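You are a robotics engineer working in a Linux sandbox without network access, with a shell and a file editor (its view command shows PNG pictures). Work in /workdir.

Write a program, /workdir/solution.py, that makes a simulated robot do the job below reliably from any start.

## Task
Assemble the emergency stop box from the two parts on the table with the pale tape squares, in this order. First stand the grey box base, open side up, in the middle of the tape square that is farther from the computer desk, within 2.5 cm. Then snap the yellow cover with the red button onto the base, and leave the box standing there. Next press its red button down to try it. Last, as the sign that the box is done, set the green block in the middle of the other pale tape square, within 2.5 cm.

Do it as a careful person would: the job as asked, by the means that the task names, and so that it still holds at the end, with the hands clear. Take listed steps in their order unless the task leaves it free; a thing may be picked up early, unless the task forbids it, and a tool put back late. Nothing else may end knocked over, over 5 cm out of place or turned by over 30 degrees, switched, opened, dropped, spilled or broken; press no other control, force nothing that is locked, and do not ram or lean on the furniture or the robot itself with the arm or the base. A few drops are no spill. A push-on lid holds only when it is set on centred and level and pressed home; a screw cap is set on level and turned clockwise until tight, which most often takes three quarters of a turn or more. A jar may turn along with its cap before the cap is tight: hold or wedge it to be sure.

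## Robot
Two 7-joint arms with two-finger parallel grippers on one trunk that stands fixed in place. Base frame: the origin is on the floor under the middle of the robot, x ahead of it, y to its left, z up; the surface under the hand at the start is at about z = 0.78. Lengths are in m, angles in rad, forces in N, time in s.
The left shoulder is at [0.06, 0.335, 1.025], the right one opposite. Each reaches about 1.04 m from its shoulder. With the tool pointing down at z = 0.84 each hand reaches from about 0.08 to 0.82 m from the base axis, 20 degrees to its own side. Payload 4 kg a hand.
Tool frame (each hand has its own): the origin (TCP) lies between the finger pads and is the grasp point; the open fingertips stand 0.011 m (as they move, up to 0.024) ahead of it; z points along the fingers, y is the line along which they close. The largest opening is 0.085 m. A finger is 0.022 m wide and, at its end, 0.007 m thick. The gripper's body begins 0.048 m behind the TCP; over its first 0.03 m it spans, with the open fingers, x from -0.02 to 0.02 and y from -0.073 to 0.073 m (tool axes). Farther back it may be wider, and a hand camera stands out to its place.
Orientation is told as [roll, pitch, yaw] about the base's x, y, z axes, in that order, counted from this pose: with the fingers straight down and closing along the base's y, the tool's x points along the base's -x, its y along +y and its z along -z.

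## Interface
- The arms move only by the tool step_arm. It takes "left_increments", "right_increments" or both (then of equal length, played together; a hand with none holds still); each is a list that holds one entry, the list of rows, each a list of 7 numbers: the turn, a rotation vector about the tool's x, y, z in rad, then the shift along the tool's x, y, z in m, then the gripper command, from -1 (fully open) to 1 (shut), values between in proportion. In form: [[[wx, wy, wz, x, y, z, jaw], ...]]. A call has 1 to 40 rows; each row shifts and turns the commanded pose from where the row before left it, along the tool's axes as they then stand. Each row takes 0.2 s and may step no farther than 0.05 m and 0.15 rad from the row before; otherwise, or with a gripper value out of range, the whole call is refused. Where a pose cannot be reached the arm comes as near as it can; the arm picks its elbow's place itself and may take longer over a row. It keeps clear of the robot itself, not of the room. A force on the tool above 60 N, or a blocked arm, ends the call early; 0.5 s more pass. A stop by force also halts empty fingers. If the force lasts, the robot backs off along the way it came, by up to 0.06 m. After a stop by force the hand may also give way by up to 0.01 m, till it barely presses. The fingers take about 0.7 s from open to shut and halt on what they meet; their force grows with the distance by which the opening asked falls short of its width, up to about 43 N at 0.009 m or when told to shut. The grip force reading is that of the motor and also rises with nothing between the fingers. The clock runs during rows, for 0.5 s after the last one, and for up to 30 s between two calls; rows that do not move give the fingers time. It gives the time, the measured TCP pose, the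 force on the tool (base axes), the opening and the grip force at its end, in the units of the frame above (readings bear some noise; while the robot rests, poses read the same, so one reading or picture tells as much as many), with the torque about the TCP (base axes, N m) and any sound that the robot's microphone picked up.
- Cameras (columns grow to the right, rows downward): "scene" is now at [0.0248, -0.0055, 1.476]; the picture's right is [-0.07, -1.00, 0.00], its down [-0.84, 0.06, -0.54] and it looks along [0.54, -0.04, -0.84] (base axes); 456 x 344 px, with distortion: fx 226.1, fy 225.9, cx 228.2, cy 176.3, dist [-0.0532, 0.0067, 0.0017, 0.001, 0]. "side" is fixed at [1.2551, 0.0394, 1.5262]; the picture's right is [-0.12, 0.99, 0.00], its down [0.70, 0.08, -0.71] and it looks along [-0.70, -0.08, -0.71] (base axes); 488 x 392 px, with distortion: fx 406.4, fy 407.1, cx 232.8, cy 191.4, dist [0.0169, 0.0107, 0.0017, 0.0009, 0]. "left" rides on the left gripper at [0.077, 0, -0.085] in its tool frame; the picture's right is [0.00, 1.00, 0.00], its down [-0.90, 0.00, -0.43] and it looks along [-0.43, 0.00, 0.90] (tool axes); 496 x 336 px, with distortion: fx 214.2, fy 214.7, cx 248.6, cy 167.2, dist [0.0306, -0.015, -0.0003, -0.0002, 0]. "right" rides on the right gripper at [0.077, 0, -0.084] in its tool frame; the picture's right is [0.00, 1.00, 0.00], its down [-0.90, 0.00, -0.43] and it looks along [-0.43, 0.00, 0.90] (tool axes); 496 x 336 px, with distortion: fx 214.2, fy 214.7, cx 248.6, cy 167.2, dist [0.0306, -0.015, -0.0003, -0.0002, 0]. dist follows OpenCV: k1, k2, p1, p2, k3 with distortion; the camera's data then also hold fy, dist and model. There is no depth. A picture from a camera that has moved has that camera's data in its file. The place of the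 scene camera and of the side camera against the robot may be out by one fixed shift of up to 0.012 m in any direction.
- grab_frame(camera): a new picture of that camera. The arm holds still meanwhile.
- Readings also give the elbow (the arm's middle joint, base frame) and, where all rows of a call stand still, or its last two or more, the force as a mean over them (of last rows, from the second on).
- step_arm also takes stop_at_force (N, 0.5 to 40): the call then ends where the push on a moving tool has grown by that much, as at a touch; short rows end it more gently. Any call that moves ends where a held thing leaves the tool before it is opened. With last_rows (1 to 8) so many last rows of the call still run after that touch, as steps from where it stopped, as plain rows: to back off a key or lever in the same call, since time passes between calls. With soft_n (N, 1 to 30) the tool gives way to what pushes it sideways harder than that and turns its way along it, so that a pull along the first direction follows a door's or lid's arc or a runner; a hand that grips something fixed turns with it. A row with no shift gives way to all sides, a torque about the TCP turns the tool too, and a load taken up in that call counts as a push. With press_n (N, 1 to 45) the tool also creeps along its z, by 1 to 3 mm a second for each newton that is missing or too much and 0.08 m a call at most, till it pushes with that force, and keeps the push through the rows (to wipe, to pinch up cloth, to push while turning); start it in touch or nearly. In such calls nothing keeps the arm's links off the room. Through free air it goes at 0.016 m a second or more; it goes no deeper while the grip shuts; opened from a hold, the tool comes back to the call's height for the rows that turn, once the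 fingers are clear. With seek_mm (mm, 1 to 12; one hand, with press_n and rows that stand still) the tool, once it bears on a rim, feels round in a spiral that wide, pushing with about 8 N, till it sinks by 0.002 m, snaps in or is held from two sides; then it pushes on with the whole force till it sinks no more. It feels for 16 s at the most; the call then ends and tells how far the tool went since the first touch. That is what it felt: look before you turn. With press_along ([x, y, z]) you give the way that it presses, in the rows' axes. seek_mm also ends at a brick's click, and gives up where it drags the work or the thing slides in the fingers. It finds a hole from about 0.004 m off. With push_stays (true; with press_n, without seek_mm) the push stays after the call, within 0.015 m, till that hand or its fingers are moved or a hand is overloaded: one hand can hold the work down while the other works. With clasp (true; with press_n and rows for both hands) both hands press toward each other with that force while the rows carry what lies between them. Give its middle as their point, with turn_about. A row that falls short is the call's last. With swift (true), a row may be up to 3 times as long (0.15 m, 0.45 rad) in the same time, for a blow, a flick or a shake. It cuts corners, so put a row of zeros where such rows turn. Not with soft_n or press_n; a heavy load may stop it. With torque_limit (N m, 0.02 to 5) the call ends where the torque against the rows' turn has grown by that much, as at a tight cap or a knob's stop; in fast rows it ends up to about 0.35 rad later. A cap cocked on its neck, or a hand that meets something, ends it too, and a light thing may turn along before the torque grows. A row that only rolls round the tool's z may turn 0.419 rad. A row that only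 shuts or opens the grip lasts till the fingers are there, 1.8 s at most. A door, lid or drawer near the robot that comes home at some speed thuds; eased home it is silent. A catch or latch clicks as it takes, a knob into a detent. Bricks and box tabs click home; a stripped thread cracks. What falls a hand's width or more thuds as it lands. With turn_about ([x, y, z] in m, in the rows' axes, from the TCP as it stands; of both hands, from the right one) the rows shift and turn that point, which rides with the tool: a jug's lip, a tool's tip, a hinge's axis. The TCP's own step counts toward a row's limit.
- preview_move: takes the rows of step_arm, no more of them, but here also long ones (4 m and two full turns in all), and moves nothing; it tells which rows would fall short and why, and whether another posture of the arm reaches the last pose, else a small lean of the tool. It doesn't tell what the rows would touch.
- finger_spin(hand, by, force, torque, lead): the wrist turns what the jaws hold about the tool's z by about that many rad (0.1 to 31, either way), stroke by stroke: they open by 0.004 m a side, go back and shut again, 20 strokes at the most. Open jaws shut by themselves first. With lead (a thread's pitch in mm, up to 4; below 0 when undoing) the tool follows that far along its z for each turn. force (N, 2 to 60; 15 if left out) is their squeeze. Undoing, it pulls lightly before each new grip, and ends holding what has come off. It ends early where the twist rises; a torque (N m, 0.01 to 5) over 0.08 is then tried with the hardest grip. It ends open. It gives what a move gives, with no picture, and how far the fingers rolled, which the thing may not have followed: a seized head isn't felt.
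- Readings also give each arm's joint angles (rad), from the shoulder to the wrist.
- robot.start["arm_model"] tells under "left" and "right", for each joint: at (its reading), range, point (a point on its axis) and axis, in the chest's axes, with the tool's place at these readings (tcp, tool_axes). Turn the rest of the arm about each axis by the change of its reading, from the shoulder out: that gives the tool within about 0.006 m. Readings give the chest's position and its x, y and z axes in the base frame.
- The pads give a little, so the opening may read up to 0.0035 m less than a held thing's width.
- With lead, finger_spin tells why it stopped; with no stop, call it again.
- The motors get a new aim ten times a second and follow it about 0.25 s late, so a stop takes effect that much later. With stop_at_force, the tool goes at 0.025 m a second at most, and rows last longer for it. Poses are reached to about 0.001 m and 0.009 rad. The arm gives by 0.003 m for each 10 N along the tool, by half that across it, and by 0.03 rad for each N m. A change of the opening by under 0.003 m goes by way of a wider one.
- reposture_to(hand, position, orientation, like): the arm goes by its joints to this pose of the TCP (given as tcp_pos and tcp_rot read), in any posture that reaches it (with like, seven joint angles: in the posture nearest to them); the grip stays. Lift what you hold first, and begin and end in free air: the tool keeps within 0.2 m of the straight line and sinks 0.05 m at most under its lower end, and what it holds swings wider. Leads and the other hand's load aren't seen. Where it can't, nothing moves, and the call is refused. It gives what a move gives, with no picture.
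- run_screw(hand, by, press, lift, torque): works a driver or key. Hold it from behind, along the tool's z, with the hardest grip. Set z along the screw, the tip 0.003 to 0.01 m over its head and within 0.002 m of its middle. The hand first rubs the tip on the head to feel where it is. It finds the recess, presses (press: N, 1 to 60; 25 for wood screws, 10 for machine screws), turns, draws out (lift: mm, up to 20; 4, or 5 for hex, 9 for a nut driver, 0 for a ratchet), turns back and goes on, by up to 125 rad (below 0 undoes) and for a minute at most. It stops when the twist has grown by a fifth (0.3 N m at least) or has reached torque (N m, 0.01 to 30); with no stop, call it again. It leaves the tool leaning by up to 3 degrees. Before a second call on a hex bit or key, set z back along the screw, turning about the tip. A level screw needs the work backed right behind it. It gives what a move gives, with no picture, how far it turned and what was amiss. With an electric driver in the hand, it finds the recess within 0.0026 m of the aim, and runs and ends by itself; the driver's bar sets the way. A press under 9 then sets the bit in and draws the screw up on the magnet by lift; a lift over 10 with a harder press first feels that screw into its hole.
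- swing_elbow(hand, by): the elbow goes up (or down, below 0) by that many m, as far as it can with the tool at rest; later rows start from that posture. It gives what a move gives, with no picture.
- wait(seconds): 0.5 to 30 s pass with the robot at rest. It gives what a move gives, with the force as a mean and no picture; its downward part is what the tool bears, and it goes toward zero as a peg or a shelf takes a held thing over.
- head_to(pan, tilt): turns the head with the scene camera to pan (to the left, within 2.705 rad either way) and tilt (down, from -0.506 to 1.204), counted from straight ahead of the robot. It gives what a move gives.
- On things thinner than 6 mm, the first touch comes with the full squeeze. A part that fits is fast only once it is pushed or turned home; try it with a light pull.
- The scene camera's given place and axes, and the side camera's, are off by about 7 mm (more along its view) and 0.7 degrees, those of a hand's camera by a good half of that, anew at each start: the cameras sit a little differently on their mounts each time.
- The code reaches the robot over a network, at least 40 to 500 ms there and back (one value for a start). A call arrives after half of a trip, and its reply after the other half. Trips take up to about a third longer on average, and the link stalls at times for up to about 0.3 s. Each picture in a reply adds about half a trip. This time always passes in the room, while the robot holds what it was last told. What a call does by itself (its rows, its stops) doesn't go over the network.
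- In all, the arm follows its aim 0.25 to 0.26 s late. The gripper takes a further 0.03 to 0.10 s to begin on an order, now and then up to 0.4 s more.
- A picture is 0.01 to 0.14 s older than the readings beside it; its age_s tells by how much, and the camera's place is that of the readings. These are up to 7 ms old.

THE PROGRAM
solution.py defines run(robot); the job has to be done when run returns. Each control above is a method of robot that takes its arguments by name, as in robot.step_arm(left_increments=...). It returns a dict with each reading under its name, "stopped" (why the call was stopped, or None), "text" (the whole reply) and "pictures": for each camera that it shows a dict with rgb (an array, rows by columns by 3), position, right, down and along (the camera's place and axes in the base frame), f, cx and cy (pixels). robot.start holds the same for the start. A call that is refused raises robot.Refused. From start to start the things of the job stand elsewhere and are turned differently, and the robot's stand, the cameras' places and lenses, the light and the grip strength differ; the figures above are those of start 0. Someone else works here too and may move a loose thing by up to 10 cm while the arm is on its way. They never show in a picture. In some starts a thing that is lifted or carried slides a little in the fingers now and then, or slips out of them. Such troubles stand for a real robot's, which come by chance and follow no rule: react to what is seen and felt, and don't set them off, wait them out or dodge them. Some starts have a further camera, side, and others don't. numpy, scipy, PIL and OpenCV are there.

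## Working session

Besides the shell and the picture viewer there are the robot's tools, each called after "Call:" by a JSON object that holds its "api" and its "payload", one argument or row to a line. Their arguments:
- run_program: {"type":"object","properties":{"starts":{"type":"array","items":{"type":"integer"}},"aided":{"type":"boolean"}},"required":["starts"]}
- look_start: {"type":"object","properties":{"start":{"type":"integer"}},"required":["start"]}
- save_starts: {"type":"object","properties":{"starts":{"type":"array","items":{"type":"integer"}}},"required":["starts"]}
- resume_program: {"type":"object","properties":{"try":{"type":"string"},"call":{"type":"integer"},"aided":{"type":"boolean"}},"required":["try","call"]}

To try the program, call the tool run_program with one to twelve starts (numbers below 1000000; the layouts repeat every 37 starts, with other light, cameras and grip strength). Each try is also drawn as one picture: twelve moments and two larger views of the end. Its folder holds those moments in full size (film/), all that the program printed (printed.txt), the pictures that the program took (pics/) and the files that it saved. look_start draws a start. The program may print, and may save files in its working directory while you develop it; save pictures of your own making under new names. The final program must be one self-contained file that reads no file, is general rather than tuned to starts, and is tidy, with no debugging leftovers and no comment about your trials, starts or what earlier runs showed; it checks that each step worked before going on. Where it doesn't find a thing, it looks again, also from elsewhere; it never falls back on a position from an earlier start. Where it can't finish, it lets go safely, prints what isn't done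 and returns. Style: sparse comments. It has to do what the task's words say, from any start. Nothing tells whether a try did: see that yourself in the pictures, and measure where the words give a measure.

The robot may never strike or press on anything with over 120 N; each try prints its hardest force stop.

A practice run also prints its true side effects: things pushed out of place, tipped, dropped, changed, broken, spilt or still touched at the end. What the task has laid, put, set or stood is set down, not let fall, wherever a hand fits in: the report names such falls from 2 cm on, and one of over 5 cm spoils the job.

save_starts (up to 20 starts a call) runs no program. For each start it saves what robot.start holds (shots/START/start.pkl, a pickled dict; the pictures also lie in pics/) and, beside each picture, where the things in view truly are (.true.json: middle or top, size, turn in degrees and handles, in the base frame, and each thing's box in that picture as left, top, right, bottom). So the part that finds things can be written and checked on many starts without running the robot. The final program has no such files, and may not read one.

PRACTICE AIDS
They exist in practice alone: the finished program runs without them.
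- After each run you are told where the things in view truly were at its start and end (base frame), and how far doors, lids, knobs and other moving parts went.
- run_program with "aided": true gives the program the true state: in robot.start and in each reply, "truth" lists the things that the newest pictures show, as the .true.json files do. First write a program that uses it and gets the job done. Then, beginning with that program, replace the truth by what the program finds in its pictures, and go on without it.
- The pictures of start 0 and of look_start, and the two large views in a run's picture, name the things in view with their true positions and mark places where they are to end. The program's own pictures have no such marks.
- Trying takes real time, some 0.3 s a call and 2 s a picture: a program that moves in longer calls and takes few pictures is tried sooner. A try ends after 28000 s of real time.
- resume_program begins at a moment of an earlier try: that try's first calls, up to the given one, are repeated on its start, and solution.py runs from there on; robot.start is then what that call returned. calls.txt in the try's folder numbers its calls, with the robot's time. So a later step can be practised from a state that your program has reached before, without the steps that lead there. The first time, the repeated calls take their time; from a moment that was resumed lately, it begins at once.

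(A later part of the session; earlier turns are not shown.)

View /workdir/dev/m1.png

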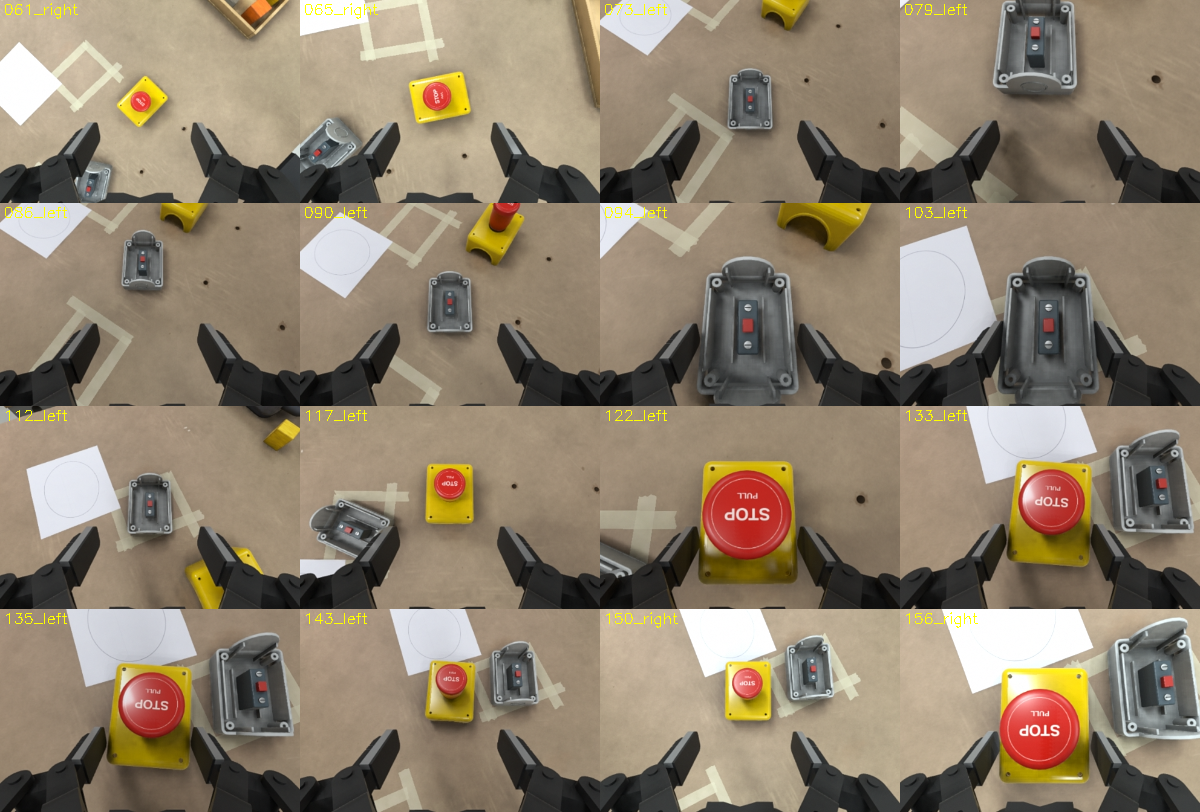

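```bash
cd /workdir && md5sum solution.py && wc -l src/*.py && cat src/a_vision.py
```

```text
2e7d07bc95150d43e4d691df7f974f6c  solution.py
  535 src/a_vision.py
  741 src/b_job.py
 1276 total
"""Assemble the emergency stop box, try its button, and set the green block as the sign."""
import itertools
from contextlib import suppress
from dataclasses import dataclass

import cv2
import numpy as np
from scipy import ndimage
from scipy.optimize import least_squares
from scipy.spatial.transform import Rotation

TABLE = 0.78
AREA = (0.30, 1.14, -0.62, 0.62)
RIM = 0.019
UP = np.array([0.0, 0.0, 1.0])
FINGERS_DOWN = np.diag([-1.0, 1.0, -1.0])
WIDE_OPEN = 0.085
CARRY = 0.018  # height of a load's foot on its way
OVER_SEAT = 0.04  # height over its seat at which the cover clears the base's arches


# Geometry. Poses are 4 x 4 matrices; a thing's origin is the middle of its foot.

def frame(position=(0, 0, 0), rotation=np.eye(3)):
    pose = np.eye(4)
    pose[:3, :3], pose[:3, 3] = rotation, position
    return pose


def twist(v):
    return frame(v[:3], cv2.Rodrigues(np.array(v[3:], float))[0])


def on_table(x, y, yaw):
    return twist([x, y, TABLE, 0, 0, yaw])


def apply(pose, points):
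    return points @ pose[:3, :3].T + pose[:3, 3]


def yaw_of(pose):
    return np.arctan2(pose[1, 0], pose[0, 0])


def grounded(pose):
    return on_table(pose[0, 3], pose[1, 3], yaw_of(pose))


def wrap(angle, period=2 * np.pi):
    return (angle + period / 2) % period - period / 2


def heading(angle):
    return np.array([np.cos(angle), np.sin(angle), 0.0])


def apart(a, b):
    return float(np.hypot(a[0] - b[0], a[1] - b[1]))


def is_perched(pose):
    return pose[2, 3] > TABLE + 0.008 or pose[2, 2] < np.cos(0.12)


def alike(a, b, distance, angle):
    offset = np.linalg.inv(a) @ b
    return np.linalg.norm(offset[:3, 3]) < distance and Rotation.from_matrix(offset[:3, :3]).magnitude() < angle


def climb(score, x, steps, levels):
    """Pattern search for a local maximum."""
    x, steps = np.array(x, float), np.array(steps, float)
    best = score(x)
    for _ in range(levels):
        for _ in range(12):
            before = best
            for move in np.vstack([np.diag(steps), -np.diag(steps)]):
                value = score(x + move)
                if value > best:
                    x, best = x + move, value
            if best == before:
                break
        steps /= 2
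    return x, best


# The things: convex coloured parts, and four screw holes as fine marks.

def cuboid(a, b, low, high, bevel=0.0):
    corners = [(a - bevel, b), (a, b - bevel)]
    return np.array([(i * x, j * y, z) for x, y in corners for i in (-1, 1) for j in (-1, 1) for z in (low, high)])


def circle(radius, z):
    t = np.linspace(0, 2 * np.pi, 16, endpoint=False)
    return np.c_[radius * np.cos(t), radius * np.sin(t), np.full(16, z)]


def arch(y):
    t = np.linspace(0, np.pi, 9)
    return np.c_[0.025 * np.cos(t), np.full(9, y), RIM + 0.025 * np.sin(t)]


def screw_holes(z):
    return np.array([(i * 0.0283, j * 0.0392, z) for i in (-1, 1) for j in (-1, 1)])


@dataclass(eq=False)
class Shape:
    name: str
    parts: list
    solids: list  # upright boxes: half width, half length, height
    period: float
    marks: np.ndarray = None

    @property
    def middle(self):
        return self.solids[0][2] / 2


def cover_shape(name, z):
    parts = [("yellow", cuboid(0.038, 0.049, z, z + 0.038, 0.003)),
             ("red", np.vstack([circle(0.016, z + 0.044), circle(0.02, z + 0.081), circle(0.017, z + 0.084)]))]
    if z:
        parts.insert(0, ("grey", cuboid(0.038, 0.049, 0, z, 0.003)))
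    return Shape(name, parts, [(0.038, 0.049, z + 0.042), (0.02, 0.02, z + 0.084)], np.pi, screw_holes(z + 0.041))


BASE = Shape("base", [("grey", cuboid(0.038, 0.049, 0, RIM, 0.003)), ("grey", arch(0.049)), ("grey", arch(-0.049))],
             [(0.038, 0.049, 0.044)], np.pi, screw_holes(RIM))
COVER = cover_shape("cover", 0.0)
BOX = cover_shape("box", RIM)
BLOCK = Shape("green block", [("green", cuboid(0.0175, 0.0175, 0, 0.035))], [(0.0175, 0.0175, 0.035)], np.pi / 2)
TOWER = Shape("tower", [("tower", cuboid(0.0175, 0.0175, 0.035, 0.175))], [(0.023, 0.023, 0.18)], np.pi / 2)
BUTTON_TOP = RIM + 0.084


def hand_spheres(opening):
    """The gripper, its camera and the wrist in the tool's frame: x, y, z, radius."""
    half = opening / 2
    finger = [(half + 0.002, 0.008, 0.012), (half + 0.007, -0.012, 0.015), (half + 0.012, -0.035, 0.02),
              (0.034 + half / 2, -0.06, 0.022), (0.036, -0.085, 0.026)]
    rest = [(0, 0, -0.085, 0.04), (0, 0, -0.125, 0.045), (0.07, 0, -0.097, 0.035),
            (0.055, 0.025, -0.165, 0.033), (0.055, -0.025, -0.165, 0.033)]
    rest += [(0, 0, z, 0.05) for z in (-0.17, -0.215, -0.26, -0.31)]
    return np.array([(0, s * y, z, r) for y, z, r in finger for s in (-1, 1)] + rest)


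# Seeing

def grow(mask, pixels):
    return cv2.dilate(mask.astype(np.uint8), np.ones((2 * pixels + 1,) * 2, np.uint8)) > 0


def is_wood(tint):
    return (abs(tint[..., 0]) < 0.14) & (tint[..., 1] > -0.25) & (tint[..., 1] <= 0.17) & (tint[..., 2] > -1.2)


class View:
    """A hand camera's picture, with its colours told against that of the table."""

    def __init__(self, picture, hand):
        self.hand, self.tool = hand, hand.tool
        self.rgb = picture["rgb"].astype(np.float32)
        self.focal = np.array([picture["f"], picture.get("fy", picture["f"])])
        self.centre = np.array([picture["cx"], picture["cy"]])
        self.dist = picture.get("dist", np.zeros(5))
        zone = self.gripper_zone()
        self.tint = self.tint_against_wood(zone)
        gr, br, light = np.moveaxis(self.tint, 2, 0)
        neutral = (gr > 0.03) & (gr < 0.42) & (br > 0.17) & (br < 0.65) & (br > gr)
        self.hidden = grow(zone & (light < -0.3) & (neutral | (light < -1.2) & (br > -0.2)), 2)
        self.bare = is_wood(self.tint)
        self.paper = neutral & (light > 0.25)
        reds = (gr < -0.28) & (br > gr - 0.9)
        self.masks = {"grey": neutral & ~self.paper,
                      "yellow": (br < -0.3) & (gr > -0.22) & (gr < 0.22),
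                      "red": reds,
                      "green": (gr > 0.25) & (br < gr - 0.15),
                      "tower": reds | (br > 0.7) & (br > gr + 0.3)}
        self.weights = {}

    @property
    def pose(self):
        return self.tool @ self.hand.mount

    def gripper_zone(self):
        rows, columns = np.indices(self.rgb.shape[:2])
        rays = np.dstack([(np.dstack([columns, rows]) - self.centre) / self.focal, np.ones(rows.shape)])
        rays /= np.linalg.norm(rays, axis=2, keepdims=True)
        spheres = hand_spheres(self.hand.opening)[:11]
        centres = apply(np.linalg.inv(self.hand.mount), spheres[:, :3])
        along = rays @ centres.T
        return (((centres ** 2).sum(1) - along ** 2 < (spheres[:, 3] + 0.008) ** 2) & (along > 0)).any(axis=2)

    def tint_against_wood(self, zone):
        """For each pixel: green over red, blue over red and lightness, as logarithms that are 0 for the wood."""
        red, green, blue = np.moveaxis(np.log(cv2.GaussianBlur(self.rgb, (0, 0), 0.7) + 4), 2, 0)
        tint = np.dstack([green - red, blue - red, green])
        if self.hand.wood is None:  # a camera's first picture is from high above the table
            grid = table_grid(0.02)
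            top = self.sample(tint, grid)[self.sample(~zone, grid) > 0.9]
            self.hand.wood = np.median(top if len(top) else tint[~zone], axis=0)
        return tint - np.median(np.vstack([self.hand.wood, tint[is_wood(tint - self.hand.wood)]]), axis=0)

    def weight(self, colour):
        """For each pixel, how much it speaks for or against a thing of this colour."""
        if colour not in self.weights:
            against = self.bare | self.paper & (colour != "yellow")
            weight = np.where(self.masks[colour], 1.0, np.where(against, -1.0, -0.3))
            self.weights[colour] = np.where(self.hidden, 0, weight).astype(np.float32)
        return self.weights[colour]

    def project(self, points, pose=None):
        pose = self.pose if pose is None else pose
        local = (points - pose[:3, 3]) @ pose[:3, :3]
        xy = np.clip(local[..., :2] / np.maximum(local[..., 2:], 0.01), -1.6, 1.6)
        x, y = xy[..., 0], xy[..., 1]
        k1, k2, p1, p2, k3 = self.dist
        r = x * x + y * y
        radial = 1 + r * (k1 + r * (k2 + r * k3))
        return np.stack([x * radial + 2 * p1 * x * y + p2 * (r + 2 * x * x),
                         y * radial + p1 * (r + 2 * y * y) + 2 * p2 * x * y], -1) * self.focal + self.centre

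    def sample(self, image, points, outside=0):
        pixels = self.project(points).astype(np.float32)
        return cv2.remap(image.astype(np.float32), pixels, None, cv2.INTER_LINEAR, borderValue=outside)

    def draw(self, shape, pose, margin=0):
        """The shape's parts as labels in a window of the picture, and its full area in pixels."""
        camera = np.linalg.inv(pose) @ self.pose
        hulls = [cv2.convexHull(self.project(points, camera).astype(np.float32))[:, 0] for _, points in shape.parts]
        corners = np.vstack(hulls)
        size = self.rgb.shape[1::-1]
        low = np.clip(corners.min(0) - margin - 1, 0, size).astype(int)
        high = np.clip(corners.max(0) + margin + 2, 0, size).astype(int)
        labels = np.zeros((high - low)[::-1], np.uint8)
        for number, hull in enumerate(hulls, 1):
            if labels.size:
                cv2.fillConvexPoly(labels, np.round((hull - low) * 16).astype(np.int32), number, shift=4)
        return labels, np.s_[low[1]:high[1], low[0]:high[0]], cv2.contourArea(cv2.convexHull(corners))

    def support(self, shape, pose):
        labels, window, _ = self.draw(shape, pose)
        return sum(self.weight(colour)[window][labels == number].sum()
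                   for number, (colour, _) in enumerate(shape.parts, 1))

    def overlap(self, shape, pose):
        """Pixels that agree with the shape, pixels that agree or disagree, and the share in sight."""
        labels, window, area = self.draw(shape, pose, 14)
        if not labels.any():
            return 0, 0, 0.0
        seen, inside = ~self.hidden[window], labels > 0
        around = grow(inside, int(np.clip(0.2 * area ** 0.5, 3, 14))) & ~inside
        agree = sum((self.masks[colour][window] & seen & (labels == number)).sum()
                    for number, (colour, _) in enumerate(shape.parts, 1))
        spill = np.any([self.masks[colour][window] for colour, _ in shape.parts], axis=0) & around & seen
        return agree, (inside & seen).sum() + spill.sum(), min(1.0, (inside & seen).sum() / max(area, 1))


def table_grid(step, z=0.0):
    x, y = np.meshgrid(np.arange(AREA[0], AREA[1], step), np.arange(AREA[2], AREA[3], step), indexing="ij")
    return np.dstack([x, y, np.full(x.shape, TABLE + z)])


def peaks(score, size, count, least):
    found = np.argwhere((score == ndimage.maximum_filter(score, size)) & (score > least))
    chosen = []
    for cell in sorted(found, key=lambda cell: -score[tuple(cell)]):
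        if len(chosen) < count and all(abs(cell - other).max() > size / 2 for other in chosen):
            chosen.append(cell)
    return [tuple(cell) for cell in chosen]


def by_camera(views):
    """Until they are calibrated, the two cameras disagree too much to be used in one fit."""
    return [[view for view in views if view.hand is hand] for hand in dict.fromkeys(view.hand for view in views)]


def match(views, shape, pose):
    """How well the shape's outline fits there, from 0 to 1."""
    agree, total, share = np.array([view.overlap(shape, pose) for view in views]).T
    return float((share * agree / np.maximum(total, 1)).sum() / max(share.sum(), 0.6))


def fit_outline(views, shape, xy):
    views = [view for view in views if view.overlap(shape, on_table(*xy, 0))[2] > 0.2]
    if not views:
        return on_table(*xy, 0), 0.0
    areas = [max(view.draw(shape, on_table(*xy, 0))[2], 1) for view in views]

    def score(x):
        pose = on_table(*x)
        return sum(view.support(shape, pose) / area for view, area in zip(views, areas))

    rough = [climb(score, [*xy, yaw], [0.008, 0.008, 0.2], 2) for yaw in np.arange(0, shape.period - 0.01, np.pi / 4)]
    x, _ = climb(score, max(rough, key=lambda result: result[1])[0], [0.002, 0.002, 0.08], 3)
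    return on_table(*x), match(views, shape, on_table(*x))


def shows_actuator(views, pose):
    """The small red actuator in its middle tells the base from other grey things."""
    x, y = np.mgrid[-0.01:0.011:0.002, -0.01:0.011:0.002]
    points = apply(pose, np.dstack([x, y, np.full(x.shape, 0.028)]))
    return any(view.sample(view.tint[..., 0], points).min() < -0.18 for view in views)


def find(views, shape, near=None, within=0.2):
    """The pose of a thing that stands on the table, or None."""
    colours = {colour for colour, _ in shape.parts}
    grid = table_grid(0.005, shape.middle)
    seen = sum(view.sample(~view.hidden, grid) for view in views)
    hits = sum(view.sample(np.any([view.masks[c] for c in colours], axis=0) & ~view.hidden, grid) for view in views)
    size = shape.solids[0][0] / 0.005
    share = hits / np.maximum(seen, 1)
    score = ndimage.gaussian_filter(share, 0.5 * size) - ndimage.gaussian_filter(share, 1.5 * size)
    if near is not None:
        score[np.linalg.norm(grid[..., :2] - near[:2], axis=2) > within] = 0
    fits = [fit_outline(group, shape, grid[cell][:2])
            for cell in peaks(score, int(3 * size), 8, 0.12) for group in by_camera(views)]
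    fits = [fit for fit in fits if shape is not BASE or shows_actuator(views, fit[0])]
    pose, quality = max(fits, key=lambda fit: fit[1], default=(None, 0))
    return pose if quality > (0.55 if near is None else 0.48) else None


def fit_perched(view, shape, pose):
    """The pose of a thing that may rest or lean on the base instead of standing on the table."""
    centre = frame(shape.solids[0][2] * UP)
    sight = apply(np.linalg.inv(pose @ centre), view.pose[:3, 3])
    area = view.draw(shape, pose)[2]

    def placed(x):
        return pose @ centre @ twist([*(x[0], x[1], 0) + x[2] * sight / sight[2], *x[3:]]) @ np.linalg.inv(centre)

    starts = [[0, 0, RIM, 0, 0, 0]] + [[0, 0, RIM / 2, *0.25 * heading(angle)] for angle in np.arange(4) * np.pi / 2]
    x, _ = max((climb(lambda x: view.support(shape, placed(x)) / area, start, [0.004, 0.004, 0.006, 0.1, 0.1, 0.1], 4)
                for start in starts), key=lambda result: result[1])
    better = match([view], shape, placed(x)) > match([view], shape, pose) + 0.07
    return placed(x) if better and is_perched(placed(x)) else pose


def find_marks(view, shape, poses):
    """The screw holes nearest to the best of the poses: their numbers and pixels."""
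    guess = poses[len(poses) // 2]
    depth = apply(np.linalg.inv(view.pose) @ guess, shape.marks)[:, 2].mean()
    millimetre = 2 * view.focal[0] * 0.001 / depth
    reach = int(np.ceil((4.6 if shape is BASE else 3.6) * millimetre)) + 2
    radius = np.hypot(*np.mgrid[-reach:reach + 1, -reach:reach + 1]) / millimetre
    pattern = (radius > 1.7) * np.where((radius > 4.2) & (shape is BASE), 0.3, 1.0)
    pattern = cv2.GaussianBlur(pattern.astype(np.float32), (0, 0), 1.6)
    image = view.rgb.mean(axis=2) if shape is BASE else view.rgb[..., 0]
    image = cv2.resize(cv2.GaussianBlur(image, (0, 0), 0.5), None, fx=2, fy=2, interpolation=cv2.INTER_CUBIC)
    response = np.pad(cv2.matchTemplate(image, pattern, cv2.TM_CCOEFF_NORMED), reach)
    expected = 2 * view.project(np.einsum("nij,mj->nmi", poses[:, :3, :3], shape.marks) + poses[:, None, :3, 3]) + 0.5
    values = ndimage.map_coordinates(ndimage.maximum_filter(response, 3), [expected[..., 1], expected[..., 0]], order=1)
    numbers, pixels = [], []
    slack = int(1.5 * millimetre) + 2
    for number, (u, v) in enumerate(np.round(expected[(np.maximum(values, 0) ** 2).sum(1).argmax()]).astype(int)):
        if min(u, v, image.shape[1] - 1 - u, image.shape[0] - 1 - v) <= slack + 1:
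            continue
        patch = response[v - slack:v + slack + 1, u - slack:u + slack + 1]
        v, u = np.add(np.unravel_index(patch.argmax(), patch.shape), (v - slack, u - slack))
        lines = response[v, u - 1:u + 2], response[v - 1:v + 2, u]
        if response[v, u] > 0.5 and all(mid > max(low, high) for low, mid, high in lines):
            offset = [0.5 * (low - high) / (low + high - 2 * mid) for low, mid, high in lines]
            numbers.append(number)
            pixels.append((np.add((u, v), offset) - 0.5) / 2)
    return numbers, np.array(pixels)


def fit_marks(view, shape, pose, pivot, spans):
    """A pose refined by the screw holes within spans of shift and turn about the pivot, and their sighting, or None."""
    spans = np.array(spans, float)
    inside = np.linalg.inv(pivot) @ pose
    steps = [np.linspace(-s, s, 2 * int(s / unit) + 1) if s > 1.5 * unit else [0]
             for s, unit in zip(spans, [0.001, 0.001, 0.002] + [0.025] * 3)]
    moves = np.array(list(itertools.product(*steps)))
    poses = np.tile(np.eye(4), (len(moves), 1, 1))
    poses[:, :3, :3], poses[:, :3, 3] = Rotation.from_rotvec(moves[:, 3:]).as_matrix(), moves[:, :3]
    numbers, pixels = find_marks(view, shape, pivot @ poses @ inside)
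    while len(numbers) >= 3:
        def errors(v):
            missed = view.project(apply(pivot @ twist(v * spans) @ inside, shape.marks[numbers])) - pixels
            return np.r_[missed.ravel(), 0.4 * v]

        result = least_squares(errors, np.zeros(6))
        missed = np.linalg.norm(result.fun[:-6].reshape(-1, 2), axis=1)
        if missed.max() < 1.2 and abs(result.x).max() < 3:
            return pivot @ twist(result.x * spans) @ inside, (view, shape.marks[numbers], pixels)
        del numbers[missed.argmax()]
        pixels = np.delete(pixels, missed.argmax(), axis=0)
    return None


def fit_standing(view, shape, pose):
    slack = 0.001 if view.hand.calibrated else 0.01
    fit = fit_marks(view, shape, pose, pose, [0.008, 0.008, slack, 0.004, 0.004, 0.2])
    return fit and (grounded(fit[0]), fit[1])


def fit_held(view, shape, grip):
    """The pose in the tool's frame of a thing that may have slid between the pads, or None."""
    def placed(x):
        return view.tool @ twist([x[0], 0, x[1], 0, x[2], 0]) @ grip

    area = view.draw(shape, placed([0, 0, 0]))[2]
    x, _ = max((climb(lambda x: view.support(shape, placed(x)) / area - 1.5 * x[2] ** 2 - 20 * (x[0] ** 2 + x[1] ** 2),
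                      [0, 0, turn], [0.004, 0.004, 0.1], 4) for turn in (0, -0.3, 0.3)), key=lambda result: result[1])
    if shape.marks is not None:
        for start in (x, [0, 0, 0]):
            pivot = frame(apply(placed(start), shape.marks.mean(0)), view.tool[:3, :3])
            if fit := fit_marks(view, shape, placed(start), pivot, [0.008, 0.0012, 0.008, 0.008, 0.2, 0.015]):
                return np.linalg.inv(view.tool) @ fit[0]
    return np.linalg.inv(view.tool) @ placed(x) if match([view], shape, placed(x)) > 0.5 else None


def fit_mount(mount, pose, sightings):
    """The camera's true place on the hand from several sightings of one thing, and the error left in pixels."""
    scale = np.array([0.004, 0.004, 0.007] + [0.007] * 3 + [0.02, 0.02, 0.001, 0.002, 0.002, 0.2])

    def errors(v):
        camera, thing = mount @ twist((v * scale)[:6]), pose @ twist((v * scale)[6:])
        missed = [view.project(apply(thing, points), view.tool @ camera) - pixels for view, points, pixels in sightings]
        return np.r_[np.vstack(missed).ravel(), 0.4 * v]

    result = least_squares(errors, np.zeros(12))
    return mount @ twist((result.x * scale)[:6]), float(np.sqrt(np.mean(result.fun[:-12] ** 2)))


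def tape_map(views, step):
    """Seen from above: where there is pale tape, and where the table is covered."""
    grid = table_grid(step)
    total, count = np.zeros(grid.shape[:2]), np.zeros(grid.shape[:2])
    for view in views:
        clear = view.sample(~grow(~view.bare | view.hidden, 1), grid) > 0.9
        tint = view.sample(view.tint, grid)
        wood = (clear & (tint[..., 0] + tint[..., 1] < 0.1)).astype(np.float32)
        around = cv2.GaussianBlur(np.dstack([tint * wood[..., None], wood]), (0, 0), 0.025 / step)
        paler = (tint - around[..., :3] / np.maximum(around[..., 3:], 0.01)) / (0.06, 0.09, 0.16)
        weight = clear / np.linalg.norm(grid - view.pose[:3, 3], axis=2) ** 2
        total += weight * np.clip(np.minimum(paler.mean(axis=2), 2 * paler.min(axis=2)), 0, 1)
        count += weight
    return total / (count + 0.1), 0.1 / (count + 0.1)


def fit_squares(views):
    """Outlines of tape, each as its clearness and its x, y and yaw."""
    step = 0.003
    tape, covered = (ndimage.gaussian_filter(layer, 0.7).astype(np.float32) for layer in tape_map(views, step))
    along = np.linspace(-1, 1, 25)
    sides = np.array([[(s, t) for t in along] for s in (-1, 1)] + [[(t, s) for t in along] for s in (-1, 1)])

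    def outlines(x):
        rings = np.array([sides * np.add(x[3:], offset) for offset in (0, -0.016, 0.016)])
        return (rings @ twist([0, 0, 0, 0, 0, x[2]])[:2, :2].T + x[:2]) / step

    def score(x, benefit=0.7):
        cells = np.moveaxis(outlines(x) - np.divide((AREA[0], AREA[2]), step), -1, 0)
        on, inner, outer = ndimage.map_coordinates(tape, cells, order=1).mean(axis=2)
        ridge = on - (inner + outer) / 2 + benefit * ndimage.map_coordinates(covered, cells[:, 0], order=1).mean(axis=1)
        return 0.6 * ridge.mean() + 0.4 * ridge.min() - 30 * np.maximum(abs(x[3:] - 0.056) - 0.02, 0).sum()

    forms = [(yaw, 0.048, length) for length in (0.054, 0.064) for yaw in np.arange(16) * np.pi / 16]
    responses = []
    for form in forms:
        kernel = np.zeros((71, 71), np.float32)
        for ring, weight in zip(np.round(outlines(np.r_[0, 0, form])).astype(int) + 35, (1, -0.5, -0.5)):
            np.add.at(kernel, (ring[..., 0], ring[..., 1]), weight / sides[..., 0].size)
        responses.append(cv2.filter2D(tape, -1, kernel))
    grid, fits = table_grid(step), []
    for cell in peaks(np.max(responses, axis=0), 60, 4, 0.2):
        x = np.array([*grid[cell][:2], *forms[np.argmax([response[cell] for response in responses])]])
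        for _ in range(2):
            for side in range(4):
                outward = np.r_[heading(x[2] + side * np.pi / 2), 1 - side % 2, side % 2] / 2
                x = max((x + shift * outward for shift in np.arange(-0.04, 0.041, 0.004)), key=score)
            x, quality = climb(score, x, [0.002, 0.002, 0.06, 0.002, 0.002], 3)
        if quality > 0.5 and score(x, 0) > 0.25:
            fits.append((quality, x[:3]))
    return fits


def find_squares(views):
    """The two pale tape squares, as far as they are in sight."""
    squares = []
    for _, square in sorted((fit for group in by_camera(views) for fit in fit_squares(group)), key=lambda fit: -fit[0]):
        if all(apart(square, other) > 0.1 for other in squares):
            squares.append(square)
    return squares[:2]


def find_clutter(views, known):
    """For each centimetre of the table, how far it is to anything that is not wood, tape, paper or a known thing."""
    grid = table_grid(0.01)
    seen, free = np.zeros(grid.shape[:2]), np.zeros(grid.shape[:2])
    for view in views:
        clear = view.bare | view.paper
        open_view = ~view.hidden
        for shape, pose in known:
            labels, window, _ = view.draw(shape, pose, 5)
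            if labels.size:
                open_view[window] &= ~grow(labels, 5)
        seen += view.sample(open_view, grid) > 0.9
        free += view.sample(open_view & clear, grid) > 0.4
    taken = (seen > 0) & (free < 0.3 * seen)
    for _, pose in known:
        taken &= np.linalg.norm(grid[..., :2] - pose[:2, 3], axis=2) > 0.05
    taken = ndimage.binary_opening(taken, np.ones((3, 3)))
    return ndimage.distance_transform_edt(~taken) * 0.01 if taken.any() else np.ones(taken.shape)


def find_screens(picture):
    """Lit computer screens with a black frame, as how clearly each shows and where it stands."""
    rgb = cv2.GaussianBlur(picture["rgb"].astype(np.float32), (0, 0), 0.8) + 4
    light = rgb.mean(axis=2)
    red, green, blue = np.moveaxis(rgb / np.median(rgb[light >= np.median(light)], axis=0), 2, 0)
    lit = (blue > 1.25 * red) & (green > 1.12 * red) & (blue > 1.05 * green) & (blue > 0.6)
    count, labels = cv2.connectedComponents(grow(lit, 2).astype(np.uint8))
    screens = []
    for number in range(1, count):
        rows, columns = np.nonzero(lit & (labels == number))
        if len(rows) < 80:
            continue
        hull = np.zeros(lit.shape, np.uint8)
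        cv2.fillConvexPoly(hull, cv2.convexHull(np.c_[columns, rows].astype(np.int32)), 1)
        border = grow(hull, 5) & ~grow(hull, 1)
        black = (border & (np.maximum(green, blue) < 0.35)).sum() / max(border.sum(), 1)
        if black > 0.25 and len(rows) > 0.4 * hull.sum() and len(rows) * black > 180:
            ray = (picture["along"] + picture["right"] * (columns.mean() - picture["cx"]) / picture["f"]
                   + picture["down"] * (rows.mean() - picture["cy"]) / picture["f"])
            ray = ray / np.linalg.norm(ray)
            distance = (picture["position"][2] - TABLE - 0.25) / max(-ray[2], 0.25)
            screens.append((len(rows) * black, picture["position"] + ray * distance))
    return screens
```

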